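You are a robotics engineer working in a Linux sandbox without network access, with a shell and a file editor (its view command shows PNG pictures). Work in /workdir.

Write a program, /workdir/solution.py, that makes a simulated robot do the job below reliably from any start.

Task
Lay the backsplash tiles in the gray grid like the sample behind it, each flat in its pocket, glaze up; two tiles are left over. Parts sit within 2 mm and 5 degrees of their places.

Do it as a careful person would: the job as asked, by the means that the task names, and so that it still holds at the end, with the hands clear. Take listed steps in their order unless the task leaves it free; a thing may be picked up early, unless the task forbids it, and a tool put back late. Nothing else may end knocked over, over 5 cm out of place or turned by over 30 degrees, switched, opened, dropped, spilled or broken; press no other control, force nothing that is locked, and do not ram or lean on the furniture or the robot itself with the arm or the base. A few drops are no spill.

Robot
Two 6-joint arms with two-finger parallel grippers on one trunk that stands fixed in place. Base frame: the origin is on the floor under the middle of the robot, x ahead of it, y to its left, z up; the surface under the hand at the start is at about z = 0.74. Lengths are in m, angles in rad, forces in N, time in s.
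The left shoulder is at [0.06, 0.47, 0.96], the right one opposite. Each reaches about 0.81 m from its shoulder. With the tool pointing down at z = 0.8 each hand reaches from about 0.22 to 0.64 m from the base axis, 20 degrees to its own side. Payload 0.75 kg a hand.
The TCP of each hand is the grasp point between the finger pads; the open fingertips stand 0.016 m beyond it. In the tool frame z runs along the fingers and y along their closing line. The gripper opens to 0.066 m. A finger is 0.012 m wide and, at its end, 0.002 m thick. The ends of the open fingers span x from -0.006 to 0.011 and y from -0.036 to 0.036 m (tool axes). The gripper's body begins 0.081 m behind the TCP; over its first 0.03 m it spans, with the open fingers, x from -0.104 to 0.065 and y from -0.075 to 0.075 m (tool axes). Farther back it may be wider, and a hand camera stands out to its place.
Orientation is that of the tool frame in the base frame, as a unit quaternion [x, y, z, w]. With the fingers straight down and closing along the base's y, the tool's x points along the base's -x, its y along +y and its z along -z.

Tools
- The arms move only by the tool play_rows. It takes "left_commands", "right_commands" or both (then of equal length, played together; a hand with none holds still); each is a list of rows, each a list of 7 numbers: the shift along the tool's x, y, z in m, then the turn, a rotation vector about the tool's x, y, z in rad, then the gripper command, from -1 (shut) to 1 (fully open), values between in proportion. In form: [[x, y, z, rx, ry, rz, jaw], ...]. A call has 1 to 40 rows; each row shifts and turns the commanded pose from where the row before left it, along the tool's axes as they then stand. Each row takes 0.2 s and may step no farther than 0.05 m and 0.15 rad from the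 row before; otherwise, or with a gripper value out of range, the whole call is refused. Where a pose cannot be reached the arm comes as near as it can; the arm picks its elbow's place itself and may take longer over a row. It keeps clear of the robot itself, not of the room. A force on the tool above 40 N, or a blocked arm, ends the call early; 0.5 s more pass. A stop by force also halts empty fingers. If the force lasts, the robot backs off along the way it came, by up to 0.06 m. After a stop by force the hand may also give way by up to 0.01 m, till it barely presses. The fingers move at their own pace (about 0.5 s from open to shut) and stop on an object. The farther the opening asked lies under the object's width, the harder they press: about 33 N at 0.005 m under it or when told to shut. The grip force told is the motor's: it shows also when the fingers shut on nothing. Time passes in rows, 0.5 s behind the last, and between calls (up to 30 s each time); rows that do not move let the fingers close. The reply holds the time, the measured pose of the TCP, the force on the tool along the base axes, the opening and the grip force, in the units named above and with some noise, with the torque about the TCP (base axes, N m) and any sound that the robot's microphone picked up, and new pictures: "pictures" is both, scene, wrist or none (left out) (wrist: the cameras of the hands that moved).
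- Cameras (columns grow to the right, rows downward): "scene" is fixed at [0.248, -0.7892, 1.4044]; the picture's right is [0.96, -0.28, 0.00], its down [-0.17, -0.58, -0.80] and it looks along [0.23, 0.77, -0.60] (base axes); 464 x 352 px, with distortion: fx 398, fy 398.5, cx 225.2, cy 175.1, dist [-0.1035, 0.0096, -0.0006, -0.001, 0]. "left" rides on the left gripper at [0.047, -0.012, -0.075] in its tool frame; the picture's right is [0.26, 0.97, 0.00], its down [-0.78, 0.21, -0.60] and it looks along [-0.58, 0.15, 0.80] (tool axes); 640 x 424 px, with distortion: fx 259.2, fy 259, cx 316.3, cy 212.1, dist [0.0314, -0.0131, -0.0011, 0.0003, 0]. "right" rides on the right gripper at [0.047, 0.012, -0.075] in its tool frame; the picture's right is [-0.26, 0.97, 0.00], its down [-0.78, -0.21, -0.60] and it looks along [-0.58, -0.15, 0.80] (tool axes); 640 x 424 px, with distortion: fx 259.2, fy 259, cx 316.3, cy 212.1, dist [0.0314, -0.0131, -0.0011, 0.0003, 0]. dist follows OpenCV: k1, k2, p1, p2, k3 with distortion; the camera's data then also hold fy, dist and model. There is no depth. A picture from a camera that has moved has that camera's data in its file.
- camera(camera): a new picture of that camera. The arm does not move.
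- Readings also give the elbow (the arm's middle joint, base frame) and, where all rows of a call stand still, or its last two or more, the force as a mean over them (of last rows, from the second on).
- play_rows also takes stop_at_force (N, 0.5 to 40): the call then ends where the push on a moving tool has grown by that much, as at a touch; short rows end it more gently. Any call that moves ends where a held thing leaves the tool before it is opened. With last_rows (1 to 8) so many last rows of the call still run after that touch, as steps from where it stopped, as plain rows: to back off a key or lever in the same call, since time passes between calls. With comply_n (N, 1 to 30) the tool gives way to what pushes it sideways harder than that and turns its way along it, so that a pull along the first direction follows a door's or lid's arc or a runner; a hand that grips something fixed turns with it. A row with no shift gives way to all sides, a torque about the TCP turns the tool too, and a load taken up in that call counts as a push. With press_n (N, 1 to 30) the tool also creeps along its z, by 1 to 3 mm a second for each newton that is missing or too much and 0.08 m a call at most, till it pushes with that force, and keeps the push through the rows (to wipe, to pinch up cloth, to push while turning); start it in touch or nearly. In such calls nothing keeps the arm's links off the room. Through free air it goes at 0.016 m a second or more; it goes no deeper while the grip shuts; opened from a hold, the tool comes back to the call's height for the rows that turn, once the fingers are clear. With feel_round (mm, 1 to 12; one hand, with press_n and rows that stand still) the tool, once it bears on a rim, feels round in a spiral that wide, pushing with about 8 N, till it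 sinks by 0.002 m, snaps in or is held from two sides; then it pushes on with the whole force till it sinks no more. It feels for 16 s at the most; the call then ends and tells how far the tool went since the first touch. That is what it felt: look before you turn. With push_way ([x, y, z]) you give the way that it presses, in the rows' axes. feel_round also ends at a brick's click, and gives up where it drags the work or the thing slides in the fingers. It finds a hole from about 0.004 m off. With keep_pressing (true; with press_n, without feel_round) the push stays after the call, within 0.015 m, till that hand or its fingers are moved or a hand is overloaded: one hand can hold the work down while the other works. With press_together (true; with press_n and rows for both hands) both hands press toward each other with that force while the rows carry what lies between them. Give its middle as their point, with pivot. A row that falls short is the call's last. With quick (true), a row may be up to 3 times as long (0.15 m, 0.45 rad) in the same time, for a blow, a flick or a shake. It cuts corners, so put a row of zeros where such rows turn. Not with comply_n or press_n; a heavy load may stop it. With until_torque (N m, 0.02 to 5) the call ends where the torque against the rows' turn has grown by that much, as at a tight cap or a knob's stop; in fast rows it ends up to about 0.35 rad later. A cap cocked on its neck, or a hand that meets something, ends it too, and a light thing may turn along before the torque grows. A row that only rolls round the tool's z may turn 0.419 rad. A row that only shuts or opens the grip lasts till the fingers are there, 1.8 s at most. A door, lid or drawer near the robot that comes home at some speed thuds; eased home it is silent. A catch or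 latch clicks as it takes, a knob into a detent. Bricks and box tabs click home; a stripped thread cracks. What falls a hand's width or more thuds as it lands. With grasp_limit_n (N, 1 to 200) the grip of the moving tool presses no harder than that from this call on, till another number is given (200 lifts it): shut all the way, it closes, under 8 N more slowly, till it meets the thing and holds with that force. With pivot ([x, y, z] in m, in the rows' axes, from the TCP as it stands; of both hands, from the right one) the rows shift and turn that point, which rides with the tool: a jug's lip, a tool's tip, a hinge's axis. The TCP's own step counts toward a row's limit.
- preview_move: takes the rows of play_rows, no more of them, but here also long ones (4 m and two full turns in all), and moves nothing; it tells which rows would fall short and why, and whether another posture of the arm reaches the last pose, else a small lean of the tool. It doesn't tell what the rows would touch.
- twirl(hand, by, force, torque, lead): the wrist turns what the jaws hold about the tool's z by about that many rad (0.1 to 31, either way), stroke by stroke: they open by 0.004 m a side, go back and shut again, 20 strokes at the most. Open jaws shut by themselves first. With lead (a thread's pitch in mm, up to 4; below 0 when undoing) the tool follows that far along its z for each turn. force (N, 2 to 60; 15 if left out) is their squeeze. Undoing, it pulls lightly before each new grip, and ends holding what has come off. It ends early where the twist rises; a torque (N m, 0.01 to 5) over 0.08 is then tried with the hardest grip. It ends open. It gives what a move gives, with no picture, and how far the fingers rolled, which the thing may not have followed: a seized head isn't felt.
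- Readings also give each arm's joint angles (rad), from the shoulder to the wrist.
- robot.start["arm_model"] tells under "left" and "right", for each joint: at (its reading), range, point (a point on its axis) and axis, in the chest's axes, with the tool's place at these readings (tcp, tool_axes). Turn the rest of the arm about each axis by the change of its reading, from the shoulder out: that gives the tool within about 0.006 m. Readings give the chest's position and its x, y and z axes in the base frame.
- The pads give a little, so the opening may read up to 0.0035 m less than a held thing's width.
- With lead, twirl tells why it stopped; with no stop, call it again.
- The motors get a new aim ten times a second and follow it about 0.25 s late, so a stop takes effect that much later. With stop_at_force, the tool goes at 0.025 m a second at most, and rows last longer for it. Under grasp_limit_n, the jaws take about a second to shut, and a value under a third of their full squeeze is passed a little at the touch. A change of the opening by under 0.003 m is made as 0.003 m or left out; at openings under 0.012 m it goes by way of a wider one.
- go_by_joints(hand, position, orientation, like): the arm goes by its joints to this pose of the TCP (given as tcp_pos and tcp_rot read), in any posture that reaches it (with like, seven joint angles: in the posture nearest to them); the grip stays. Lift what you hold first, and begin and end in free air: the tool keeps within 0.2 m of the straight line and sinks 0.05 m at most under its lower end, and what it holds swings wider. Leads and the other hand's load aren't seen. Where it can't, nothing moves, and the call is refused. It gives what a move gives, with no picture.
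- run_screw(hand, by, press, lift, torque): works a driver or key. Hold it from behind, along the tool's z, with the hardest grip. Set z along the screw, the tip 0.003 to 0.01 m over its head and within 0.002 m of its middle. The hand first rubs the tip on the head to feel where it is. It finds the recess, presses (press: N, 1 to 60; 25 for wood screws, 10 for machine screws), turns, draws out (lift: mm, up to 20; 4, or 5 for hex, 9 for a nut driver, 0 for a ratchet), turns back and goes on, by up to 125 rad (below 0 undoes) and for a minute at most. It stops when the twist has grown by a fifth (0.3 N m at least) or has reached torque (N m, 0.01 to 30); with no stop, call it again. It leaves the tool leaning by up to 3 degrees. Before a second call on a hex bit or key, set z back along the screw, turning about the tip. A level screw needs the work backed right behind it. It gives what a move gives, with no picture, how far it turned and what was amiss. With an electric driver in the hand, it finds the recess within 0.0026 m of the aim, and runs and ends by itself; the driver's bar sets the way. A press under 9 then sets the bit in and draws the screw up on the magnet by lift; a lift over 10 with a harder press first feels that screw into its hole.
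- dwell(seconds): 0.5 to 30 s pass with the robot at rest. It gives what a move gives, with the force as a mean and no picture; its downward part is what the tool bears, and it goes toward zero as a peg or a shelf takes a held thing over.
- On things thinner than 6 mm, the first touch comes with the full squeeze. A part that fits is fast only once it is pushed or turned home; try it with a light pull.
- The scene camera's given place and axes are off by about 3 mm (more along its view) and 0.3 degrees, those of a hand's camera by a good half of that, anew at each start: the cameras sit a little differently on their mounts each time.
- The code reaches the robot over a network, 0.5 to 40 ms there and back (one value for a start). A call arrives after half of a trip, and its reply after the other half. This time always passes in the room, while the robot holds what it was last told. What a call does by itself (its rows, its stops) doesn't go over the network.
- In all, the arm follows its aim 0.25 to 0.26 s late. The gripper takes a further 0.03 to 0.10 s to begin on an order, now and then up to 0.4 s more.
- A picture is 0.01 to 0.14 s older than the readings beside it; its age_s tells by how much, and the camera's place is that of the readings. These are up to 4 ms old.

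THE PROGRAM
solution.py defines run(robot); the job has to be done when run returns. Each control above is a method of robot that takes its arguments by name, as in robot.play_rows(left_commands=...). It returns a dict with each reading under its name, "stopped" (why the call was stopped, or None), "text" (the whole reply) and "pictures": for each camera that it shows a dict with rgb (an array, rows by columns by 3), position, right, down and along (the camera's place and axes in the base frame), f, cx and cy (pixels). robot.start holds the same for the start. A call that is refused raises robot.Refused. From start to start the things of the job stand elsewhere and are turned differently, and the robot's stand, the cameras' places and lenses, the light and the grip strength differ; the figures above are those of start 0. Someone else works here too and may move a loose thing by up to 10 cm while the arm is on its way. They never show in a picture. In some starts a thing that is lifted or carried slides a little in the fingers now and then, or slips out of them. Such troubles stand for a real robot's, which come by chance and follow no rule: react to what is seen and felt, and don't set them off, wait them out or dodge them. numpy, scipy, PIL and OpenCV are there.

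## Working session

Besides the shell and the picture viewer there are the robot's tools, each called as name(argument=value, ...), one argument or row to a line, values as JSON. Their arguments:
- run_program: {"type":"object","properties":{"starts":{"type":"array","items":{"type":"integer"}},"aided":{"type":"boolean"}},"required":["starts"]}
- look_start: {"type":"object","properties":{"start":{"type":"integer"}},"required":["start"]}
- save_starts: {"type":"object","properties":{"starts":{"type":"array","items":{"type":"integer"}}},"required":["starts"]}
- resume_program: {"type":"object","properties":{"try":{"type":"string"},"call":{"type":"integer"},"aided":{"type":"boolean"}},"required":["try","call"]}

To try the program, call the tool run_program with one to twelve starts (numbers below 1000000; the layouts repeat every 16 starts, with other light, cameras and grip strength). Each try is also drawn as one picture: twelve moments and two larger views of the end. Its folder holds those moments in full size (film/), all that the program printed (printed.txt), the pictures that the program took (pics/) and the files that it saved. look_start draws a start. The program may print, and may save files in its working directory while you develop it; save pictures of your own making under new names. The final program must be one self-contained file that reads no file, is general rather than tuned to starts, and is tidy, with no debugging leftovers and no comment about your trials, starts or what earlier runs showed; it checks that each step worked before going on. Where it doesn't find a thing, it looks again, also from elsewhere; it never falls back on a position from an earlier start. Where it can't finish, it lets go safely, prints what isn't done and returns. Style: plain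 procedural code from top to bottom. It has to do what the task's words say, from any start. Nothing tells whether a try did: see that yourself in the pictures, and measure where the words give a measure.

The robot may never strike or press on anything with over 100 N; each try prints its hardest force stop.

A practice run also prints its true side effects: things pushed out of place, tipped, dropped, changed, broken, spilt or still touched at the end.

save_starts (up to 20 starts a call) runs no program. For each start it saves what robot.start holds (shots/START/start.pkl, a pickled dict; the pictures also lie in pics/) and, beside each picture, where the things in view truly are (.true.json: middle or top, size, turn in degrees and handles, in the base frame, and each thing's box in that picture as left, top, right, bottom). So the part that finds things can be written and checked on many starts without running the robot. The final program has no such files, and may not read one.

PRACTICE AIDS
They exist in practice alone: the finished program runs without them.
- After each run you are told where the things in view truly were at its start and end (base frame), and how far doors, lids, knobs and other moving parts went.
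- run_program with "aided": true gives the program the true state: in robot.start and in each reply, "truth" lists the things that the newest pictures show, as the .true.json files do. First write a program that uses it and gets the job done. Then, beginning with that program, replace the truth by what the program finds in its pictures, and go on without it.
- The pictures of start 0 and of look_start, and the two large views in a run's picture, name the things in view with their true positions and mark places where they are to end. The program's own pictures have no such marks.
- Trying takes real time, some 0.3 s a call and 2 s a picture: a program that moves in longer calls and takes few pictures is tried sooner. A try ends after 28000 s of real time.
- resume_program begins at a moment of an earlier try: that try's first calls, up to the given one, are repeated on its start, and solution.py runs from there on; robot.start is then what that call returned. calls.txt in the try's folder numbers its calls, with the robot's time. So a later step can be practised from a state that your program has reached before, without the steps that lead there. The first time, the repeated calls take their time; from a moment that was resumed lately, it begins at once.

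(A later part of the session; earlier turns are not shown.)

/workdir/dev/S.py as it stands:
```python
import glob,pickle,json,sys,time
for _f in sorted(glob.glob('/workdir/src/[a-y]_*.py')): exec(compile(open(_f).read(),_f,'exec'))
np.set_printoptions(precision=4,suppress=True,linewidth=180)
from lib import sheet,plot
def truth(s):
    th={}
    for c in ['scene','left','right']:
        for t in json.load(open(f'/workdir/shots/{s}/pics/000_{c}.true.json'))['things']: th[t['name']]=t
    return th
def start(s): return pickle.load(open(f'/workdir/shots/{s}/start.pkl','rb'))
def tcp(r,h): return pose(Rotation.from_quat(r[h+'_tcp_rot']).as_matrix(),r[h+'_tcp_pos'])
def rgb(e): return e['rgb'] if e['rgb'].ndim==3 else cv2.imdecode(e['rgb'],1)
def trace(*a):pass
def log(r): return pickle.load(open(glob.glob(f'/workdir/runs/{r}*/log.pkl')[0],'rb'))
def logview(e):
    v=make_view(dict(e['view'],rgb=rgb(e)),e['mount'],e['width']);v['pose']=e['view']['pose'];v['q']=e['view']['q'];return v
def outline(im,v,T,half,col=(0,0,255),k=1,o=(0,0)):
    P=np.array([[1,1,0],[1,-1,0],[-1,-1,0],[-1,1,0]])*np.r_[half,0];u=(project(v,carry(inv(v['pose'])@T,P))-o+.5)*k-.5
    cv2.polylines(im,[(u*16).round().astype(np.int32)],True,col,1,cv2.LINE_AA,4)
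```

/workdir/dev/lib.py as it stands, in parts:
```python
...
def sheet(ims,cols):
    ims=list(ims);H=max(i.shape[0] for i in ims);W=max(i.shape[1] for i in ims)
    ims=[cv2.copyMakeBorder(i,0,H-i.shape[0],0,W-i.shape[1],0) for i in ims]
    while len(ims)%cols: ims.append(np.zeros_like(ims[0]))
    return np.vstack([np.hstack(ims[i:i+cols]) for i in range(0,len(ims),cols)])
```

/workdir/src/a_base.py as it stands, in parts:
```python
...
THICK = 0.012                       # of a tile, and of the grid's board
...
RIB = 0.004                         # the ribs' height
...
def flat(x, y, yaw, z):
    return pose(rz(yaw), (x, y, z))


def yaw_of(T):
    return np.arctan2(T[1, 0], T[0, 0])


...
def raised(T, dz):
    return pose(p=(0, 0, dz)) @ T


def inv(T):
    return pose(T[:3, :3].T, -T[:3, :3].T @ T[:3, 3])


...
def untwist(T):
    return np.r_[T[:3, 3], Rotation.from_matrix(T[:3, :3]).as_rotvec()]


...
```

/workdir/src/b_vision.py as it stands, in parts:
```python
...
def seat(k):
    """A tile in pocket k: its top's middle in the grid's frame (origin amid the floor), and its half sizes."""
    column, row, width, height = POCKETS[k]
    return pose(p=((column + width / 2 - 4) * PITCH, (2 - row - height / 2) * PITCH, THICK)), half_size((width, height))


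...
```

run_program(
  starts=[0,2,3,5,6,7],
  aided=true,
)

```text
start 0: the program ran to its end; ended at 1168 s after 825 calls; force stops 0; side effects: none; picture: runs/015_start0/film.png
truly, at the start (base frame, m): laying grid middle [0.535, -0.06, 0.748], turned -90.0 degrees; large cream tile middle [0.461, -0.255, 0.746], turned 2.0 degrees; short brown tile middle [0.405, 0.201, 0.746], turned -18.0 degrees; square teal tile middle [0.383, 0.1, 0.746], turned -63.0 degrees; short black tile middle [0.627, -0.363, 0.746], turned -90.0 degrees; square white tile middle [0.572, 0.128, 0.746], turned -100.0 degrees; short white tile middle [0.396, -0.326, 0.746], turned 19.0 degrees; square black tile middle [0.599, -0.252, 0.746], turned -78.0 degrees; short teal tile middle [0.476, 0.127, 0.746], turned 11.0 degrees; small yellow tile middle [0.485, 0.236, 0.746], turned -119.0 degrees; long brown tile middle [0.727, -0.336, 0.746], turned -74.0 degrees; small teal tile middle [0.544, -0.316, 0.746], turned -55.0 degrees; small cream tile middle [0.541, 0.266, 0.746], turned -72.0 degrees; mosaic sample middle [0.692, -0.07, 0.817], turned -87.0 degrees
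truly, at the end (base frame, m): laying grid middle [0.522, -0.046, 0.748], turned -89.0 degrees; large cream tile middle [0.55, 0.025, 0.758], turned 91.0 degrees; short brown tile middle [0.55, -0.031, 0.758], turned -179.0 degrees; square teal tile middle [0.551, -0.073, 0.758], turned -89.0 degrees; short black tile middle [0.565, -0.129, 0.758], turned -89.0 degrees; square white tile middle [0.523, -0.129, 0.758], turned -90.0 degrees; short white tile middle [0.493, 0.052, 0.758], turned 1.0 degrees; square black tile middle [0.493, 0.01, 0.758], turned -89.0 degrees; short teal tile middle [0.509, -0.046, 0.758], turned -89.0 degrees; small yellow tile middle [0.508, -0.088, 0.758], turned -179.0 degrees; long brown tile middle [0.48, -0.06, 0.758], turned -89.0 degrees; small teal tile middle [0.481, -0.116, 0.758], turned 0.0 degrees; small cream tile middle [0.481, -0.144, 0.758], turned -180.0 degrees; scrap tray middle [0.52, -0.51, 0.751], turned -90.0 degrees; small white tile middle [0.64, 0.225, 0.746], turned -90.0 degrees
None 14 12
calls 825 pics 136 real 756 cpu 96

start 2: the program ran to its end; ended at 1057 s after 727 calls; force stops 0; side effects: none; picture: runs/015_start2/film.png
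truly, at the start (base frame, m): laying grid middle [0.471, -0.069, 0.748], turned -20.0 degrees; large cream tile middle [0.376, -0.229, 0.746], turned 12.0 degrees; short brown tile middle [0.569, 0.305, 0.746], turned -19.0 degrees; square teal tile middle [0.402, 0.154, 0.746], turned -93.0 degrees; short black tile middle [0.567, -0.292, 0.746], turned -66.0 degrees; square white tile middle [0.523, 0.127, 0.746], turned -84.0 degrees; short white tile middle [0.4, -0.388, 0.746], turned 122.0 degrees; square black tile middle [0.485, -0.226, 0.746], turned -89.0 degrees; short teal tile middle [0.533, 0.208, 0.746], turned 1.0 degrees; small yellow tile middle [0.402, 0.085, 0.746], turned -106.0 degrees; long brown tile middle [0.623, -0.355, 0.746], turned -80.0 degrees; small teal tile middle [0.388, -0.307, 0.746], turned -60.0 degrees; small cream tile middle [0.488, 0.278, 0.746], turned -87.0 degrees; mosaic sample middle [0.719, -0.15, 0.817], turned -85.0 degrees; small white tile middle [0.59, 0.225, 0.746], turned -90.0 degrees; square brown tile middle [0.615, 0.14, 0.746], turned -90.0 degrees
truly, at the end (base frame, m): laying grid middle [0.47, -0.072, 0.748], turned -19.0 degrees; large cream tile middle [0.414, -0.021, 0.758], turned -19.0 degrees; short brown tile middle [0.467, -0.04, 0.758], turned 71.0 degrees; square teal tile middle [0.506, -0.054, 0.758], turned -110.0 degrees; short black tile middle [0.564, -0.06, 0.758], turned -19.0 degrees; square white tile middle [0.523, 0.127, 0.746], turned -84.0 degrees; short white tile middle [0.4, -0.388, 0.746], turned 122.0 degrees; square black tile middle [0.408, -0.08, 0.758], turned -108.0 degrees; short teal tile middle [0.466, -0.085, 0.758], turned -19.0 degrees; small yellow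 tile middle [0.506, -0.098, 0.758], turned -109.0 degrees; long brown tile middle [0.47, -0.116, 0.758], turned -19.0 degrees; small teal tile middle [0.523, -0.134, 0.758], turned -20.0 degrees; small cream tile middle [0.549, -0.144, 0.758], turned 70.0 degrees; scrap tray middle [0.47, -0.51, 0.751], turned -90.0 degrees; tap handle middle [0.473, -0.66, 0.876], turned -90.0 degrees; brass ferrule middle [0.473, -0.66, 0.836], turned -90.0 degrees
None 16 12
calls 727 pics 109 real 676 cpu 79

start 3: the program ran to its end; ended at 1058 s after 769 calls; force stops 0; side effects: none; picture: runs/015_start3/film.png
truly, at the start (base frame, m): laying grid middle [0.443, -0.105, 0.748], turned -96.0 degrees; large cream tile middle [0.44, -0.289, 0.746], turned -10.0 degrees; short brown tile middle [0.446, 0.244, 0.746], turned -50.0 degrees; square teal tile middle [0.438, 0.087, 0.746], turned -57.0 degrees; short black tile middle [0.541, -0.292, 0.746], turned -83.0 degrees; square white tile middle [0.585, 0.002, 0.746], turned -123.0 degrees; short white tile middle [0.525, -0.408, 0.746], turned -146.0 degrees; square black tile middle [0.632, -0.302, 0.746], turned 173.0 degrees; short teal tile middle [0.532, 0.109, 0.746], turned 14.0 degrees; small yellow tile middle [0.344, 0.169, 0.746], turned 3.0 degrees; long brown tile middle [0.599, -0.414, 0.746], turned -104.0 degrees; small teal tile middle [0.343, -0.29, 0.746], turned -52.0 degrees; small cream tile middle [0.505, 0.219, 0.746], turned -91.0 degrees; mosaic sample middle [0.715, -0.093, 0.817], turned -88.0 degrees
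truly, at the end (base frame, m): laying grid middle [0.446, -0.103, 0.748], turned -95.0 degrees; large cream tile middle [0.481, -0.037, 0.758], turned -95.0 degrees; short brown tile middle [0.475, -0.092, 0.758], turned 174.0 degrees; square teal tile middle [0.471, -0.134, 0.758], turned -95.0 degrees; short black tile middle [0.48, -0.191, 0.758], turned -95.0 degrees; square white tile middle [0.438, -0.186, 0.758], turned -95.0 degrees; short white tile middle [0.427, -0.003, 0.758], turned 175.0 degrees; square black tile middle [0.423, -0.045, 0.758], turned 175.0 degrees; short teal tile middle [0.432, -0.102, 0.758], turned -95.0 degrees; small yellow tile middle [0.428, -0.144, 0.758], turned -5.0 degrees; long brown tile middle [0.402, -0.114, 0.758], turned -95.0 degrees; small teal tile middle [0.397, -0.169, 0.758], turned -5.0 degrees; small cream tile middle [0.395, -0.197, 0.758], turned -95.0 degrees; scrap tray middle [0.47, -0.56, 0.751], turned -90.0 degrees; tap handle middle [0.473, -0.71, 0.876], turned -90.0 degrees; small white tile middle [0.59, 0.175, 0.746], turned -90.0 degrees
None 14 12
calls 769 pics 129 real 685 cpu 83

start 5: the program ran to its end; ended at 2551 s after 2144 calls; force stops 0; side effects: none; picture: runs/015_start5/film.png
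truly, at the start (base frame, m): laying grid middle [0.397, -0.012, 0.748], turned -12.0 degrees; large cream tile middle [0.391, -0.165, 0.746], turned -20.0 degrees; short brown tile middle [0.454, 0.361, 0.746], turned 1.0 degrees; square teal tile middle [0.365, 0.16, 0.746], turned -71.0 degrees; short black tile middle [0.51, -0.293, 0.746], turned -69.0 degrees; square white tile middle [0.52, 0.148, 0.746], turned -100.0 degrees; short white tile middle [0.531, -0.36, 0.746], turned -16.0 degrees; square black tile middle [0.545, -0.203, 0.746], turned -94.0 degrees; short teal tile middle [0.534, 0.225, 0.746], turned -146.0 degrees; small yellow tile middle [0.442, 0.191, 0.746], turned -55.0 degrees; long brown tile middle [0.626, -0.325, 0.746], turned -84.0 degrees; small teal tile middle [0.408, -0.239, 0.746], turned -85.0 degrees; small cream tile middle [0.565, 0.345, 0.746], turned -75.0 degrees; small white tile middle [0.59, 0.275, 0.746], turned -90.0 degrees; square brown tile middle [0.615, 0.19, 0.746], turned -90.0 degrees; mosaic sample middle [0.704, -0.066, 0.817], turned -98.0 degrees
truly, at the end (base frame, m): laying grid middle [0.399, -0.018, 0.748], turned -13.0 degrees; large cream tile middle [0.337, 0.026, 0.758], turned -13.0 degrees; short brown tile middle [0.441, 0.094, 0.746], turned -90.0 degrees; square teal tile middle [0.317, 0.128, 0.746], turned 2.0 degrees; short black tile middle [0.491, 0.003, 0.758], turned 167.0 degrees; square white tile middle [0.481, -0.038, 0.758], turned -103.0 degrees; short white tile middle [0.298, -0.023, 0.758], turned 77.0 degrees; square black tile middle [0.338, -0.032, 0.758], turned -103.0 degrees; short teal tile middle [0.435, 0.012, 0.758], turned 168.0 degrees; small yellow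 tile middle [0.436, -0.041, 0.758], turned 167.0 degrees; long brown tile middle [0.403, -0.061, 0.758], turned -14.0 degrees; scrap tray middle [0.47, -0.46, 0.751], turned -90.0 degrees; tap handle middle [0.473, -0.61, 0.876], turned -90.0 degrees; brass ferrule middle [0.473, -0.61, 0.836], turned -90.0 degrees; faucet bonnet middle [0.473, -0.61, 0.817], turned -90.0 degrees; small white tile middle [0.59, 0.275, 0.746], turned -90.0 degrees
None 14 12
The left arm was stopped: stopped in row 9 (left hand): the held thing left the tool; the commanded pose is now the measured one
calls 2144 pics 267 real 1660 cpu 139

start 6: the program ran to its end; ended at 1103 s after 769 calls; force stops 0; side effects: none; picture: runs/015_start6/film.png
truly, at the start (base frame, m): laying grid middle [0.483, -0.06, 0.748], turned -107.0 degrees; large cream tile middle [0.389, -0.252, 0.746], turned -18.0 degrees; short brown tile middle [0.337, 0.283, 0.746], turned -12.0 degrees; square teal tile middle [0.385, 0.127, 0.746], turned -82.0 degrees; short black tile middle [0.506, -0.34, 0.746], turned -74.0 degrees; square white tile middle [0.529, 0.13, 0.746], turned -97.0 degrees; short white tile middle [0.382, -0.344, 0.746], turned -20.0 degrees; square black tile middle [0.546, -0.246, 0.746], turned -102.0 degrees; short teal tile middle [0.515, 0.197, 0.746], turned 0.0 degrees; small yellow tile middle [0.39, 0.208, 0.746], turned -105.0 degrees; long brown tile middle [0.638, -0.385, 0.746], turned 109.0 degrees; small teal tile middle [0.448, -0.335, 0.746], turned 128.0 degrees; small cream tile middle [0.493, 0.27, 0.746], turned -100.0 degrees; small white tile middle [0.59, 0.225, 0.746], turned -90.0 degrees; square brown tile middle [0.615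, 0.14, 0.746], turned -90.0 degrees; mosaic sample middle [0.685, -0.082, 0.817], turned -95.0 degrees
truly, at the end (base frame, m): laying grid middle [0.492, -0.063, 0.748], turned -110.0 degrees; square teal tile middle [0.509, -0.098, 0.758], turned -110.0 degrees; square white tile middle [0.463, -0.142, 0.758], turned -110.0 degrees; short teal tile middle [0.479, -0.057, 0.758], turned -109.0 degrees; long brown tile middle [0.447, -0.062, 0.758], turned -110.0 degrees; small cream tile middle [0.419, -0.141, 0.758], turned 160.0 degrees; scrap tray middle [0.47, -0.51, 0.751], turned -90.0 degrees; tap handle middle [0.473, -0.66, 0.876], turned -90.0 degrees; faucet bonnet middle [0.473, -0.66, 0.817], turned -90.0 degrees; square brown tile middle [0.615, 0.14, 0.746], turned -90.0 degrees
None 18 12
calls 769 pics 128 real 734 cpu 93

start 7: the program ran to its end; ended at 1871 s after 1080 calls; force stops 0; side effects: none; picture: runs/015_start7/film.png
truly, at the start (base frame, m): laying grid middle [0.543, -0.007, 0.748], turned -82.0 degrees; large cream tile middle [0.397, -0.185, 0.746], turned 19.0 degrees; short brown tile middle [0.389, 0.297, 0.746], turned 21.0 degrees; square teal tile middle [0.416, 0.157, 0.746], turned -94.0 degrees; short black tile middle [0.553, -0.279, 0.746], turned -100.0 degrees; square white tile middle [0.582, 0.17, 0.746], turned -8.0 degrees; short white tile middle [0.427, -0.303, 0.746], turned -24.0 degrees; square black tile middle [0.553, -0.188, 0.746], turned -71.0 degrees; short teal tile middle [0.493, 0.184, 0.746], turned -4.0 degrees; small yellow tile middle [0.586, 0.236, 0.746], turned -98.0 degrees; long brown tile middle [0.622, -0.331, 0.746], turned -57.0 degrees; small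 teal tile middle [0.481, -0.167, 0.746], turned -96.0 degrees; small cream tile middle [0.599, 0.341, 0.746], turned -90.0 degrees; small white tile middle [0.64, 0.275, 0.746], turned -90.0 degrees
truly, at the end (base frame, m): laying grid middle [0.514, 0.015, 0.748], turned -77.0 degrees; large cream tile middle [0.526, 0.09, 0.758], turned -77.0 degrees; short brown tile middle [0.539, 0.035, 0.758], turned 13.0 degrees; square teal tile middle [0.548, -0.006, 0.758], turned -167.0 degrees; short black tile middle [0.574, -0.058, 0.758], turned -77.0 degrees; square white tile middle [0.581, 0.175, 0.746], turned -12.0 degrees; short white tile middle [0.466, 0.105, 0.758], turned 13.0 degrees; square black tile middle [0.475, 0.063, 0.758], turned 13.0 degrees; short teal tile middle [0.501, 0.012, 0.758], turned 103.0 degrees; small yellow tile middle [0.586, 0.236, 0.746], turned -98.0 degrees; long brown tile middle [0.477, -0.008, 0.758], turned 103.0 degrees; small teal tile middle [0.489, -0.062, 0.758], turned -77.0 degrees; small cream tile middle [0.495, -0.089, 0.758], turned -168.0 degrees; scrap tray middle [0.52, -0.46, 0.751], turned -90.0 degrees; tap handle middle [0.523, -0.61, 0.876], turned -90.0 degrees; faucet bonnet middle [0.523, -0.61, 0.817], turned -90.0 degrees
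None 18 12
calls 1080 pics 213 real 1040 cpu 160
```

```bash
cd /workdir; for s in 2 7; do echo == $s; grep -E "study|calibrated|match|rivals" runs/015_start$s/trace.txt | cut -c1-200 | grep -v study; grep -E "=====|good|landed|blocked|searched|drag|pull|now" runs/015_start$s/trace.txt | cut -c1-140 | awk '{printf "%s\n",$0}' | head -70; done
```

```text
== 2
[31 p10] calibrated [1.23 0.17 0.69 1.94 2.1  1.24 1.54 1.   0.86 0.55] [-0.1  -0.19  0.07  0.77 -1.42  0.09] [-0.    0.44  0.33 -0.7   0.31  0.26]
[58 p18] calibrated [1.18 1.04 0.65 1.95 2.13 1.33 1.55 1.03 0.83 0.47 2.45 1.84 2.54 3.05 2.28 2.56 1.48] [-0.21 -0.01  0.22 -0.13 -0.8   3.57] [ 0.79  1.31  0.19 -1.48  0.31 -0.83]
[62 p19] rivals 4 [ 0.05 -0.03] [[-0.3056377916470063, -0.0004510242054503207], [-0.181368098951414, -0.010032556910686791]] ['square white tile', 'small yellow tile']
[62 p19] rivals 5 [ 0.05 -0.02] [[-0.19282372268585596, -0.013841935588349135], [-0.29511650897341885, -0.0028783861516552905]] ['small yellow tile', 'short white tile']
[62 p19] rivals 11 [-0.04  0.03] [[-0.2866432141361926, -0.00766833201126755], [-0.5027841319479935, 0.07247752449814658]] ['small white tile', 'small cream tile']
[62 p19] match 0 [-0.45  0.06  0.21] [-0.35  0.02  0.24] 0.1 [ 0.38 -0.23] large cream tile
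[62 p19] match 1 [-1.   -0.19 -0.13] [-0.84 -0.09 -0.02] 0.21 [0.57 0.31] short brown tile
[62 p19] match 2 [ 0.3   0.55 -0.05] [ 0.36  0.64 -0.  ] 0.13 [0.41 0.16] square teal tile
[62 p19] match 3 [-0.26 -0.04 -0.31] [-0.25 -0.03 -0.24] 0.07 [ 0.57 -0.29] short black tile
[62 p19] match 4 [-0.33 -0.01  0.27] [-0.27 -0.01  0.2 ] -0.04 [ 0.41 -0.07] small yellow tile
[62 p19] match 5 [-0.33  0.01  0.24] [-0.28 -0.01  0.2 ] -0.02 [ 0.37 -0.06] small yellow tile
[62 p19] match 6 [-0.24 -0.04 -0.53] [-0.25 -0.03 -0.19] 0.34 [ 0.49 -0.22] square black tile
[62 p19] match 7 [ 0.37  0.62 -0.11] [0.28 0.53 0.02] 0.18 [0.54 0.21] short teal tile
[62 p19] match 8 [-1.24  0.63  0.08] [-1.01  0.54  0.13] 0.25 [0.4  0.09] small yellow tile
[62 p19] match 9 [-1.12 -0.21 -0.2 ] [-0.76 -0.07  0.09] 0.48 [ 0.63 -0.35] long brown tile
[62 p19] match 10 [ 0.41  0.65 -0.12] [0.16 0.43 0.05] 0.38 [ 0.39 -0.31] small teal tile
[62 p19] match 11 [-0.43  0.06  0.23] [-0.33  0.02  0.24] -0.0 [0.49 0.28] small cream tile
[62 p19] ===== small yellow tile ('right', array([0.01, 0.01]), (0.2), (0.1), True)
[89 p23] landed [ 0.26 -0.76 -1.78 -5.37 -5.83 -0.11] ('TRUE', array([ 0.5, -0.3,  2. ]), (0.0), 1)
[98 p25] good True ('TRUE', array([ 1.4,  0. , -0. ]), (0.0), 0)
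[98 p25] ===== short teal tile ('left', array([0.03, 0.01]), (0.9), (1.4), True)
[125 p29] blocked [ -0.25   0.3   -4.58 -10.87  -4.08  -4.64] ('TRUE', array([2.2, 2. , 4. ]), (1.0), 1)
[140 p30] blocked [ -0.46  -0.18  -4.66 -10.58  -0.7   -5.47] ('TRUE', array([1.9, 3. , 4. ]), (1.0), 1)
[155 p31] blocked [-3.03  2.52 -4.8  -2.48  1.54 -0.55] ('TRUE', array([ 4.2, -0.4,  4. ]), (1.0), 0)
[170 p32] blocked [-1.06  0.42 -4.69 -9.53  3.98  1.67] ('TRUE', array([2.2, 2. , 4. ]), (0.0), 1)
[185 p33] blocked [-0.88  0.38 -4.47 -6.58  6.93  0.31] ('TRUE', array([2.2, 2. , 4. ]), (1.0), 1)
[194 p34] blocked [-2.09  0.9  -4.69 -6.52  6.64 -8.1 ] ('TRUE', array([3.5, 1.4, 4. ]), (1.0), 1)
[204 p35] ===== short teal tile ('right', array([0.03, 0.01]), (1.1), (0.3), True)
[235 p39] landed [ 0.37  0.57 -2.02 -0.07  5.55 -3.51] ('TRUE', array([ 1. , -0.5,  2. ]), (1.0), 0)
[244 p41] good True ('TRUE', array([ 0.7,  0.4, -0. ]), (1.0), 0)
[244 p41] ===== small teal tile ('right', array([0.01, 0.01]), (0.0), (0.1), True)
[266 p45] landed [ 0.44  0.38 -2.48  5.75 -7.11  1.49] ('TRUE', array([ 0.8, -0.4,  2. ]), (0.0), 1)
[275 p47] good True ('TRUE', array([-0.2, -0.7, -0. ]), (1.0), 0)
[275 p47] ===== short brown tile ('left', array([0.01, 0.03]), (0.1), (1.0), True)
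[301 p51] blocked [-1.62  1.23 -3.93  2.26  8.47  3.22] ('TRUE', array([2.5, 0.8, 4. ]), (0.0), 1)
[306 p52] blocked [-0.89  0.1  -3.47 -8.62 -0.21  6.2 ] ('TRUE', array([2.1, 1.7, 3. ]), (0.0), 1)
[317 p53] blocked [-0.19 -0.2  -3.96 -3.98 12.5   6.13] ('TRUE', array([0.8, 2.3, 4. ]), (0.0), 1)
[332 p54] blocked [-1.15  0.55 -4.79 -9.67 -2.38  7.85] ('TRUE', array([1.2, 1.4, 4. ]), (0.0), 1)
[340 p55] blocked [ 0.37 -0.63 -4.19 -6.72 -2.45  1.4 ] ('TRUE', array([0.5, 3.3, 4. ]), (0.0), 1)
[351 p56] blocked [-1.42  0.57 -4.49 -1.94  4.37  2.77] ('TRUE', array([2.1, 1.7, 4. ]), (0.0), 1)
[360 p57] ===== short brown tile ('right', array([0.03, 0.01]), (0.0), (0.1), True)
[386 p61] blocked [ 0.6  -0.56 -3.24 -3.35 -3.23  0.87] ('TRUE', array([ 0.9, -0.8,  3. ]), (0.0), 1)
[400 p62] landed [ 0.31  0.14 -1.63 -1.11 -7.72 -0.93] ('TRUE', array([ 0.9, -0.8,  1. ]), (0.0), 1)
[409 p64] good True ('TRUE', array([ 0.9, -0.8, -0. ]), (0.0), 0)
[409 p64] ===== long brown tile ('right', array([0.04, 0.01]), (0.4), (1.2), True)
[457 p69] blocked [ 2.24  1.17 -3.99 13.72 17.58  9.93] ('TRUE', array([3.9, 1.7, 3. ]), (0.0), 1)
[471 p70] landed [ 0.06 -1.04 -2.49  5.85  6.53  3.01] ('TRUE', array([ 1.4, -0.3,  1. ]), (0.0), 2)
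[480 p72] good True ('TRUE', array([ 0.5, -0.6, -0. ]), (0.0), 0)
[480 p72] ===== square teal tile ('left', array([0.03, 0.03]), (0.9), (2.0), True)
[520 p77] landed [ 0.49  1.52 -2.48 -7.22 -9.89  0.17] ('TRUE', array([0. , 0.3, 2. ]), (0.0), 1)
[529 p79] good True ('TRUE', array([ 1. ,  0.6, -0. ]), (0.0), 0)
[529 p79] ===== small yellow tile None
[529 p79] ===== square black tile ('right', array([0.03, 0.03]), (0.0), (0.1), True)
[568 p83] blocked [ -0.56  -0.83  -3.06   0.81   5.5  -10.5 ] ('TRUE', array([2. , 0.9, 3. ]), (1.0), 1)
[579 p84] landed [ 0.28  0.5  -2.05  9.08  4.05  1.94] ('TRUE', array([ 1.4, -0.4,  2. ]), (0.0), 1)
[588 p86] good True ('TRUE', array([ 1.4, -0.4, -0. ]), (0.0), 0)
[588 p86] ===== small cream tile ('left', array([0.01, 0.01]), (0.0), (0.0), False)
[611 p89] ===== small cream tile ('right', array([0.01, 0.01]), (0.1), (0.1), True)
[631 p93] landed [ 0.5   0.35 -2.17 -0.08  4.24 -1.35] ('TRUE', array([0.3, 0.1, 2. ]), (1.0), 0)
[640 p95] good True ('TRUE', array([ 0.3,  0.1, -0. ]), (0.0), 0)
[640 p95] ===== short black tile ('right', array([0.01, 0.03]), (0.0), (1.0), True)
[673 p100] landed [-0.32 -0.03 -2.16 -4.53  1.46  2.73] ('TRUE', array([0.6, 0.5, 2. ]), (0.0), 0)
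[682 p102] good True ('TRUE', array([ 0.9, -0.5, -0. ]), (0.0), 0)
[682 p102] ===== small yellow tile None
[682 p102] ===== large cream tile ('right', array([0.04, 0.03]), (0.0), (0.9), True)
[708 p106] blocked [ 0.48  0.26 -3.25 -5.51 -3.29 -0.21] ('TRUE', array([-0.3, -1.5,  3. ]), (0.0), 0)
[715 p107] landed [ 0.69 -0.31 -1.96 -2.92 -4.14 -1.26] ('TRUE', array([ 0.3, -0.2,  1. ]), (0.0), 0)
[724 p109] good True ('TRUE', array([ 0.4,  2. , -0. ]), (0.0), 0)
[724 p109] ===== small yellow tile None
[724 p109] drag None
[724 p109] ===== small yellow tile None
[724 p109] drag None
[724 p109] ===== small yellow tile None
[724 p109] drag None
[724 p109] ===== small yellow tile None
[724 p109] drag None
[724 p109] ===== small yellow tile None
[724 p109] drag None
[724 p109] ===== small yellow tile None
[724 p109] drag None
[724 p109] ===== small yellow tile None
[724 p109] drag None
[724 p109] ===== small yellow tile None
[724 p109] drag None
== 7
[31 p10] calibrated [1.24 2.79 1.72 1.78 1.48 1.61 2.81 1.88] [ 0.    0.08  0.01 -2.26 -0.83  0.84] [-0.52  0.32 -0.43 -1.67  0.32  0.85]
[58 p18] calibrated [1.25 2.9  1.81 2.01 1.48 1.39 2.84 2.05 2.   2.15 1.92 1.49 1.68 1.71 1.54] [ 0.3  -0.1   0.36 -1.68  1.07  1.45] [ 0.25  1.02 -0.81 -3.1  -2.02 -1.89]
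[74 p22] rivals 4 [ 0.06 -0.03] [[-0.3041343688964844, -0.008134841918945312], [-0.33965575509602586, -0.008229731073643711]] ['square white tile', 'square white tile']
[82 p24] rivals 7 [0.06 0.06] [[0.7651402950286864, 0.87971830368042], [0.3183581279484088, 0.5189915938505452]] ['short teal tile', 'square teal tile']
[82 p24] rivals 11 [-0.05  0.03] [[-0.5559218641382598, 0.07940843565866752], [-0.34598144916621315, -0.008985388864000179]] ['small cream tile', 'small white tile']
[82 p24] match 0 [-0.49  0.05  0.18] [-0.48  0.02  0.28] 0.1 [ 0.4  -0.18] large cream tile
[82 p24] match 1 [-1.24 -0.23 -0.31] [-0.96 -0.15  0.01] 0.43 [0.38 0.3 ] short brown tile
[82 p24] match 2 [ 0.5  0.7 -0.2] [0.31 0.62 0.02] 0.25 [0.41 0.16] square teal tile
[82 p24] match 3 [-0.22 -0.05 -0.49] [-0.24 -0.04 -0.23] 0.25 [ 0.56 -0.29] short black tile
[82 p24] match 4 [-0.37 -0.01  0.25] [-0.42 -0.01  0.3 ] 0.06 [0.59 0.16] square white tile
[82 p24] match 5 [-0.36 -0.01  0.22] [-0.41 -0.01  0.28] 0.07 [ 0.43 -0.31] short white tile
[82 p24] match 6 [-0.18 -0.06 -0.77] [-0.25 -0.04 -0.23] 0.55 [ 0.55 -0.19] square black tile
[82 p24] match 7 [ 0.6   0.8  -0.27] [ 0.4   0.67 -0.05] 0.03 [0.47 0.28] short teal tile
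[82 p24] match 8 [-1.53  0.77 -0.01] [-1.24  0.59  0.13] 0.37 [0.6  0.23] small yellow tile
[82 p24] match 9 [-1.23 -0.24 -0.33] [-0.75 -0.11  0.07] 0.64 [ 0.63 -0.34] long brown tile
[82 p24] match 10 [ 0.53  0.73 -0.21] [0.23 0.52 0.05] 0.45 [ 0.48 -0.17] small teal tile
[82 p24] match 11 [-0.48  0.05  0.2 ] [-0.46  0.03  0.28] -0.02 [0.59 0.34] small cream tile
[92 p25] pulled 0.0018 [  2.2   -2.58  -2.   -10.17   0.59  -1.78]
[97 p26] now [-2.37  2.84 -0.52  0.03  0.74  2.83]
[97 p26] ===== small yellow tile ('left', array([0.01, 0.01]), (1.0), (1.3), True)
[320 p90] ===== short teal tile ('left', array([0.03, 0.01]), (0.1), (0.2), True)
[345 p94] blocked [-0.09 -0.36 -3.61 -4.29  6.83 -3.84] ('TRUE', array([1.2, 0.7, 3. ]), (0.0), 1)
[368 p96] landed [ 1.16  0.56 -0.72  5.18 -2.17  2.27] ('TRUE', array([ 0. , -0.1, -0. ]), (0.0), 0)
[377 p98] good True ('TRUE', array([ 0. , -0.1, -0. ]), (0.0), 0)
[377 p98] ===== small teal tile ('right', array([0.01, 0.01]), (0.0), (0.1), True)
[404 p102] landed [-0.14 -0.3  -1.29  9.52 -3.89  1.43] ('TRUE', array([-0.2, -0.1, -0. ]), (0.0), 2)
[413 p104] good True ('TRUE', array([-0.2, -0.1, -0. ]), (0.0), 0)
[413 p104] ===== short brown tile ('left', array([0.01, 0.03]), (0.1), (1.3), True)
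[439 p108] blocked [-0.77 -1.62 -4.84  1.12  0.71 -1.02] ('TRUE', array([2.1, 2. , 4. ]), (0.0), 0)
[450 p109] blocked [-0.88 -1.65 -4.54 -1.3   3.92 -3.35] ('TRUE', array([2.1, 2. , 4. ]), (0.0), 0)
[466 p110] blocked [ 0.65  1.01 -3.26  1.54 13.69 -3.38] ('TRUE', array([ 0.6, -0.9,  2. ]), (0.0), 1)
[476 p111] blocked [ 0.6   1.04 -3.02 -0.29  1.64 -0.76] ('TRUE', array([ 0.6, -0.9,  2. ]), (0.0), 0)
[485 p112] landed [ 1.    0.44 -2.34  7.45 -9.04  2.11] ('TRUE', array([0.8, 0.1, 1. ]), (0.0), 0)
[494 p114] good True ('TRUE', array([ 0.9,  1.1, -0. ]), (0.0), 0)
[494 p114] ===== long brown tile ('right', array([0.04, 0.01]), (0.1), (0.9), True)
[522 p118] blocked [-0.86  1.75 -6.82  6.54 -9.38 -1.97] ('TRUE', array([-0.5,  1.7,  6. ]), (0.0), 1)
[526 p119] landed [-0.23 -0.74 -2.36 -5.96 -3.09 -6.17] ('TRUE', array([0.4, 0.6, 1. ]), (0.0), 1)
[535 p121] good True ('TRUE', array([ 0.2, -0.4, -0. ]), (0.0), 0)
[535 p121] ===== square teal tile ('left', array([0.03, 0.03]), (0.0), (0.0), False)
[558 p124] ===== square teal tile ('right', array([0.03, 0.03]), (0.2), (1.4), True)
[604 p129] landed [ -0.33  -0.03  -1.54  -4.9  -26.75  -8.96] ('TRUE', array([ 0.1, -0.6, -0. ]), (-0.0), 1)
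[613 p131] good True ('TRUE', array([ 0.1, -0.6, -0. ]), (-0.0), 0)
[613 p131] ===== square white tile None
[613 p131] ===== square black tile ('right', array([0.03, 0.03]), (0.1), (0.1), False)
[633 p134] ===== square black tile ('left', array([0.03, 0.03]), (0.1), (0.1), True)
[672 p139] blocked [ 0.31  0.   -3.11  4.45 -7.09  5.21] ('TRUE', array([0.6, 0.4, 3. ]), (0.0), 0)
[678 p140] landed [ 0.79  0.75 -2.12  4.58 -2.08  2.25] ('TRUE', array([ 0.5, -0.6,  2. ]), (0.0), 0)
[687 p142] good True ('TRUE', array([-0.5, -0.4, -0. ]), (0.0), 0)
[687 p142] ===== small cream tile ('left', array([0.01, 0.01]), (0.1), (0.1), False)
[707 p145] ===== small cream tile ('right', array([0.01, 0.01]), (0.1), (0.1), True)
[736 p149] landed [ 0.09 -0.09 -1.27 -5.14 -5.44  3.41] ('TRUE', array([ 1.1, -0.2, -0. ]), (-0.0), 0)
[745 p151] good True ('TRUE', array([ 1. , -1.2, -0. ]), (-0.0), 0)
[745 p151] ===== short black tile ('right', array([0.01, 0.03]), (0.0), (1.0), True)
[770 p155] blocked [-0.44 -1.07 -3.09 -5.78  0.92 -3.59] ('TRUE', array([-0.4, -0.2,  2. ]), (0.0), 1)
[780 p156] blocked [ 0.82  0.27 -3.09 -1.21 -7.67  2.91] ('TRUE', array([ 0.5, -1.4,  2. ]), (0.0), 0)
[784 p157] landed [ 0.6  -0.58 -2.01  0.11 -1.16 -1.18] ('TRUE', array([ 0.6, -0.4,  1. ]), (0.0), 0)
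[806 p162] good True ('TRUE', array([-0.4, -0.2, -0. ]), (1.0), 0)
[806 p162] ===== short white tile ('right', array([0.03, 0.01]), (0.0), (0.0), False)
[824 p165] ===== short white tile ('left', array([0.01, 0.03]), (0.1), (0.1), True)
[854 p169] blocked [-1.49 -1.02 -5.02  0.02  1.09  2.07] ('TRUE', array([2.3, 1.1, 4. ]), (0.0), 1)
[865 p170] blocked [-1.98 -1.83 -4.97 -2.37  4.27 -0.67] ('TRUE', array([3.4, 1.9, 4. ]), (0.0), 1)
[871 p171] blocked [-2.23 -1.11 -4.83 -2.7   1.62  5.22] ('TRUE', array([3.4, 1.9, 4. ]), (0.0), 1)
[880 p172] blocked [-1.35 -1.42 -5.11  1.1  -0.75 -0.62] ('TRUE', array([2.5, 2. , 4. ]), (0.0), 1)
[886 p173] blocked [-1.33 -1.11 -4.55  2.1  -2.37 11.28] ('TRUE', array([2.3, 1.1, 4. ]), (0.0), 1)
[889 p174] landed [ 0.59  0.44 -2.13  4.14 -5.68 -1.85] ('TRUE', array([0.2, 0.3, 1. ]), (0.0), 1)
[898 p176] good True ('TRUE', array([ 0.2,  0.3, -0. ]), (0.0), 0)
[898 p176] ===== large cream tile ('right', array([0.04, 0.03]), (0.0), (0.0), False)
[920 p179] ===== large cream tile ('left', array([0.04, 0.03]), (0.1), (0.9), True)
[955 p183] blocked [-0.37 -1.24 -4.78 -1.67 -0.46  4.89] ('TRUE', array([2.3, 0.7, 4. ]), (0.0), 0)
[973 p185] landed [-0.2  -0.46 -2.1  10.68  5.76  0.97] ('TRUE', array([ 2.2, -0.3,  2. ]), (0.0), 3)
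[995 p189] grid searched ((147), (0.89))
[1007 p192] grid searched ((101), (0.85))
[1007 p192] good False ('TRUE', array([-0.4,  0.6, -0. ]), (0.0), 0)
[1078 p213] ===== square white tile None
[1078 p213] drag None
[1078 p213] ===== square white tile None
[1078 p213] drag None
[1078 p213] ===== square white tile None
[1078 p213] drag None
[1078 p213] ===== square white tile None
[1078 p213] drag None
```

```bash
cd /workdir; awk -F'[][ ]' '$2>=98 && $2<=160' runs/015_start2/trace.txt | cut -c1-220; cd dev; cat > ovl.py <<'E'
from S import *
# overlay of held tile + grid fit on chosen pictures
L=log(sys.argv[1]);sel=eval(sys.argv[2]);k=float(sys.argv[3]);cols=int(sys.argv[4]);crop=eval(sys.argv[5]) if len(sys.argv)>5 else (0,0,640,424)
ims=[]
for i in sel:
    e=L[i];v=logview(e);n=L[min(i+1,len(L)-1)]
    im=cv2.resize(rgb(e)[crop[1]:crop[3],crop[0]:crop[2],::-1],None,fx=k,fy=k,interpolation=cv2.INTER_CUBIC);o=np.array(crop[:2])
    G=n['G']
    for kk in range(12):
        m,h=seat(kk);outline(im,v,G@raised(m,-THICK+RIB),h+.0015,(0,200,0),k,o)
    if e['held']:
        h=(n['held'] or e['held']);T=v['pose']@inv(e['mount'])@h['part'];outline(im,v,T,h['half'],(0,0,255),k,o)
    cv2.putText(im,f"{i} {e['tag']}",(3,im.shape[0]-6),0,.45,(0,255,255));ims.append(im)
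cv2.imwrite('m.png',sheet(ims,cols))
E
python ovl.py 015_start2 "[28,38]" 1.5 1
```

```text
[98 p25] grid 26 400 0.95 [ 0.14  0.01  0.65  0.49  1.15 -1.28]
[98 p25] seat 1.0 [1. 1. 1. 1.] [ 0.49 -0.37  0.19  0.25 -0.14 -1.59] [0.19 0.19 0.19 0.2 ] ('TRUE', array([ 1.4,  0. , -0. ]), (0.0), 0)
[98 p25] seat 1.0 [1. 1. 1. 1.] [ 0.51 -0.38  0.32 10.81 -7.48 -3.46] [0.09 0.36 0.28 0.55] ('TRUE', array([ 1.4,  0. , -0. ]), (0.0), 0)
[98 p25] good True ('TRUE', array([ 1.4,  0. , -0. ]), (0.0), 0)
[98 p25] ===== short teal tile ('left', array([0.03, 0.01]), (0.9), (1.4), True)
[98 p25] travel 0 0 16
[100 p25] travel 0 0 36
[104 p26] first True 1.0 [1. 1. 1. 1.] [ 0.42 -1.49 -0.63  1.14  0.17  1.23]
[106 p27] second 1.0 [1. 1. 1. 1.] [ 0.25 -1.81 -1.22  2.82  0.2   0.61]
[108 p27] settled 1 [-0.33 -0.11 -0.5   4.19 -5.13  9.1 ]
[110 p27] down [ 0.54  0.2   2.34  6.08 -7.91  9.62]
[112 p27] shut 0.0235 29.8 [ 0.22  0.18  1.93  7.25 -7.84  5.8 ]
[112 p27] travel 0 0 11
[115 p28] held 1.0 [1.  0.5 1.  0.6] [-1.15 -0.04  0.26 -0.09  0.93  3.7 ]
[115 p28] grid 26 225 0.95 [ 0.21 -0.83  0.27 -5.34  4.89  0.25]
[116 p28] settled 0 [ 0.54  0.28 -1.06  3.55 -2.5  -1.09]
[118 p28] settled 1 [ 0.34  0.7  -0.83  3.2  -4.98 -5.72]
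[119 p29] held 0.92 [1.  0.4 1.  0.5] [-1.26 -0.14  0.86  0.3  -1.04  0.77]
[119 p29] grid 12 173 0.93 [-0.19  0.17  0.4   0.15  0.9   0.33]
[122 p29] settled 3 [-0.18 -0.31 -0.24 -4.25 -0.7  -0.12]
[122 p29] over 0 0 [-0.84  0.27 -6.74 -4.25 -0.7  -0.12] [ 0.2  -0.18] [ 1.04  1.18  0.64 -0.47  0.92 -2.29] ('TRUE', array([2.2, 2. , 6. ]), (1.0), 1)
[125 p29] blocked [ -0.25   0.3   -4.58 -10.87  -4.08  -4.64] ('TRUE', array([2.2, 2. , 4. ]), (1.0), 1)
[126 p29] settled 0 [ 0.39  0.    1.8  -3.99 -3.11 -6.6 ]
[127 p30] held 0.92 [1.  0.3 1.  0.6] [-1.17 -0.16  0.81  0.1   0.39  0.18]
[127 p30] grid 12 164 0.91 [-0.06  0.03 -0.39  0.13  0.43  0.15]
[137 p30] unsettled [ 0.09 -0.6   0.04 -5.84 -2.47 -6.52]
[137 p30] over 1 0 [-0.55 -0.05 -6.46 -5.84 -2.47 -6.52] [ 0.22 -0.19] [ 1.05  1.19  0.63 -0.47  0.93 -2.28] ('TRUE', array([1.9, 3. , 5. ]), (1.0), 1)
[140 p30] blocked [ -0.46  -0.18  -4.66 -10.58  -0.7   -5.47] ('TRUE', array([1.9, 3. , 4. ]), (1.0), 1)
[141 p30] settled 0 [-0.17 -0.61  1.64 -4.81 -3.86  4.44]
[142 p31] held 0.88 [1.  0.2 1.  0.6] [-1.26 -0.12  1.    0.13  0.89  1.52]
[142 p31] grid 12 159 0.9 [-0.03 -0.15  0.22  0.17 -0.38 -0.23]
[152 p31] unsettled [-0.81  0.41 -2.36  1.48 -4.17 -3.92]
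[152 p31] over 2 0 [-1.98  1.41 -8.86  1.48 -4.17 -3.92] [ 0.22 -0.19] [ 1.04  1.19  0.62 -0.46  0.93 -2.29] ('TRUE', array([3.5, 1.4, 8. ]), (1.0), 0)
[155 p31] blocked [-3.03  2.52 -4.8  -2.48  1.54 -0.55] ('TRUE', array([ 4.2, -0.4,  4. ]), (1.0), 0)
[156 p31] settled 0 [-0.08 -0.16  0.72 -4.98  1.57  1.23]
[157 p32] held 0.88 [1.  0.2 1.  0.6] [-1.25 -0.01  0.94  0.07 -0.04  0.09]
[157 p32] grid 12 162 0.91 [ 0.26 -0.07 -0.16 -0.54  0.1   0.24]
```

View /workdir/dev/m.png

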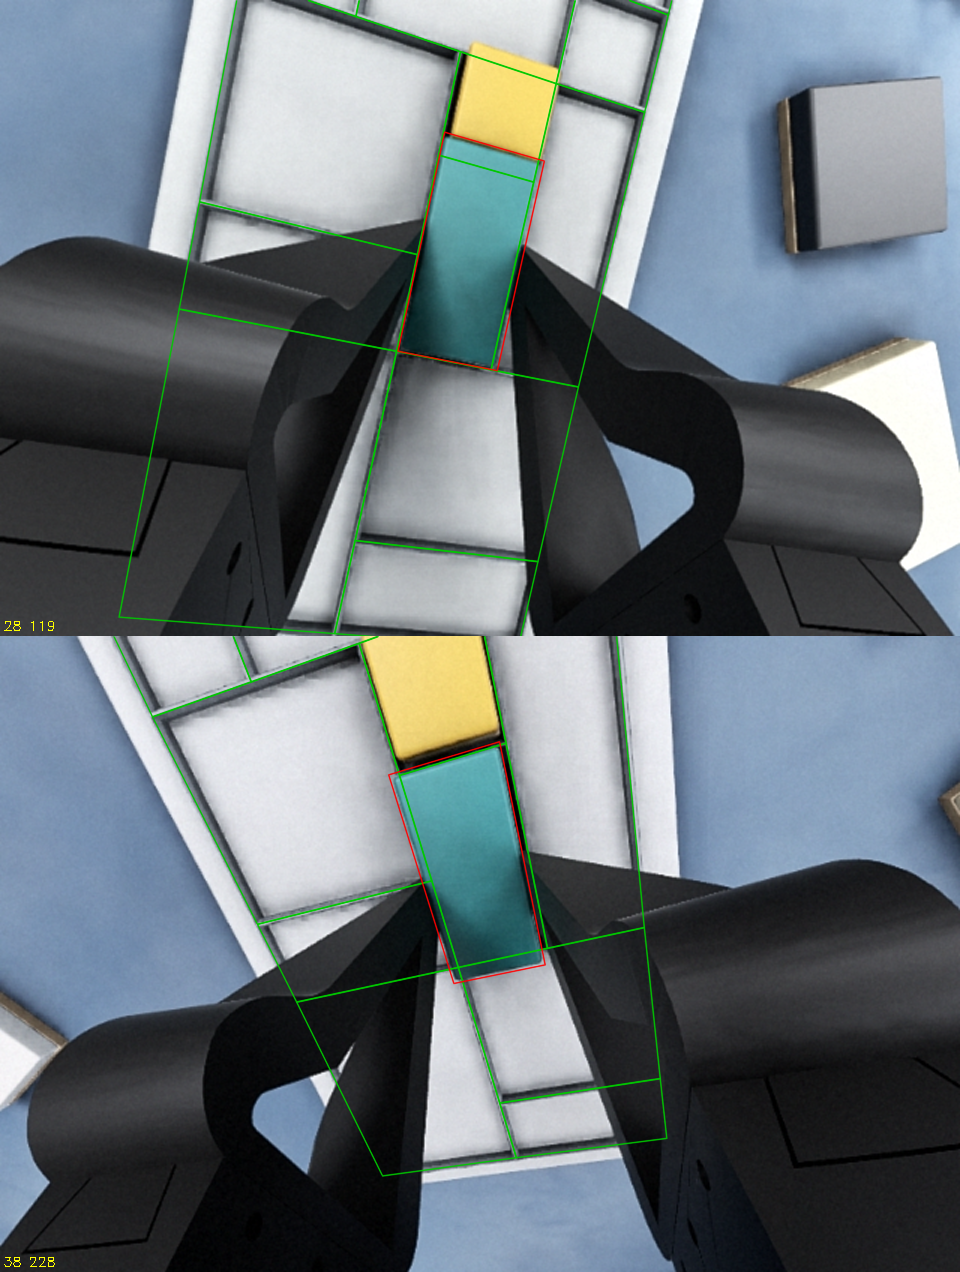

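```bash
cd /workdir/dev; python - <<'E'
from S import *
L=log('015_start2')
def tpose(t): return flat(*t['centre'][:2],np.radians(t['yaw']),t['centre'][2])
for i in (27,28,29,37,38,39,40):
    e=L[i];v=logview(e);n=L[i+1];G=n['G'];P=G@seat(7)[0]
    print(i,e['hand'],'cam in pocket',(inv(P)@v['pose'])[:3,3]*1000,'mount',e['mount'][:3,3]*1000, 'G',G[:2,3],np.degrees(yaw_of(G)),e['truth']['laying grid']['centre'],e['truth']['laying grid']['yaw'])
    if e['held']:
        T=v['pose']@inv(e['mount'])@n['held']['part'] if n['held'] else v['pose']@inv(e['mount'])@e['held']['part'];print('   tile in pocket',untwist(inv(P)@T)*1000,'tile',T[:3,3],e['truth']['short teal tile']['centre'],e['truth']['short teal tile']['yaw'])
    else: print(e['truth']['short teal tile'])
    print('   yellow',e['truth']['small yellow tile']['centre'],(G@seat(8)[0])[:3,3])
E
```

```text
27 left cam in pocket [-14.1795  12.9072 116.9067] mount [ 48.2155 -10.4182 -74.7936] G [ 0.4749 -0.0675] -19.463155007943193 [0.471, -0.069, 0.748] -20.0
   tile in pocket [-2.3584  2.6819 21.449   1.8164  4.5708  7.6167] tile [ 0.4689 -0.0774  0.7854] [0.465, -0.079, 0.778] -19.0
   yellow [0.507, -0.097, 0.758] [ 0.5098 -0.0947  0.764 ]
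28 left cam in pocket [ -9.6664  12.2885 103.7182] mount [ 48.2155 -10.4182 -74.7936] G [ 0.4748 -0.0673] -19.444457095407234 [0.471, -0.069, 0.748] -20.0
   tile in pocket [ 1.3938  0.9569  8.8964 -7.936   9.1991  1.6278] tile [ 0.4717 -0.08    0.7729] [0.468, -0.082, 0.765] -19.0
   yellow [0.507, -0.097, 0.758] [ 0.5097 -0.0944  0.764 ]
29 left cam in pocket [-10.3301  13.0541 100.5088] mount [ 48.2155 -10.4182 -74.7936] G [ 0.4747 -0.0672] -19.43574251111313 [0.471, -0.069, 0.748] -20.0
   tile in pocket [ 0.8058  2.3658  5.562  -1.7595 11.3071  6.1745] tile [ 0.4716 -0.0784  0.7696] [0.468, -0.08, 0.762] -19.0
   yellow [0.507, -0.097, 0.758] [ 0.5097 -0.0944  0.764 ]
37 right cam in pocket [ 16.9092 -14.1081 112.2776] mount [ 47.5089  10.9458 -76.051 ] G [ 0.475  -0.0666] -19.436575237875594 [0.471, -0.069, 0.748] -20.0
   tile in pocket [-1.6083 -2.9247 18.7657  3.7886  3.8412 -4.6018] tile [ 0.4679 -0.082   0.7828] [0.464, -0.084, 0.775] -20.0
   yellow [0.507, -0.097, 0.758] [ 0.51   -0.0938  0.764 ]
38 right cam in pocket [ 18.9155 -10.4863 101.4713] mount [ 47.5089  10.9458 -76.051 ] G [ 0.4752 -0.0666] -19.395817314888777 [0.471, -0.069, 0.748] -20.0
   tile in pocket [ 0.8442  0.351   7.8314  0.2096 -1.     -4.0372] tile [ 0.4715 -0.0798  0.7718] [0.468, -0.082, 0.764] -20.0
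   yellow [0.507, -0.097, 0.758] [ 0.5102 -0.0938  0.764 ]
39 right cam in pocket [ 18.819  -11.7266 118.1549] mount [ 47.5089  10.9458 -76.051 ] G [ 0.4749 -0.0666] -19.537423277574796 [0.471, -0.069, 0.748] -20.0
{'name': 'short teal tile', 'centre': [0.467, -0.082, 0.758], 'size': [0.053, 0.025, 0.012], 'yaw': -19.0, 'tilt': 0, 'foot_top_z': [0.752, 0.764]}
   yellow [0.507, -0.097, 0.758] [ 0.5098 -0.0938  0.764 ]
40 right cam in pocket [ 75.3346 -57.3469 133.901 ] mount [ 47.5089  10.9458 -76.051 ] G [ 0.475  -0.0667] -19.480374140287775 [0.471, -0.069, 0.748] -20.0
{'name': 'short teal tile', 'centre': [0.467, -0.082, 0.758], 'size': [0.053, 0.025, 0.012], 'yaw': -19.0, 'tilt': 0, 'foot_top_z': [0.752, 0.764]}
   yellow [0.507, -0.097, 0.758] [ 0.5099 -0.0939  0.764 ]
```

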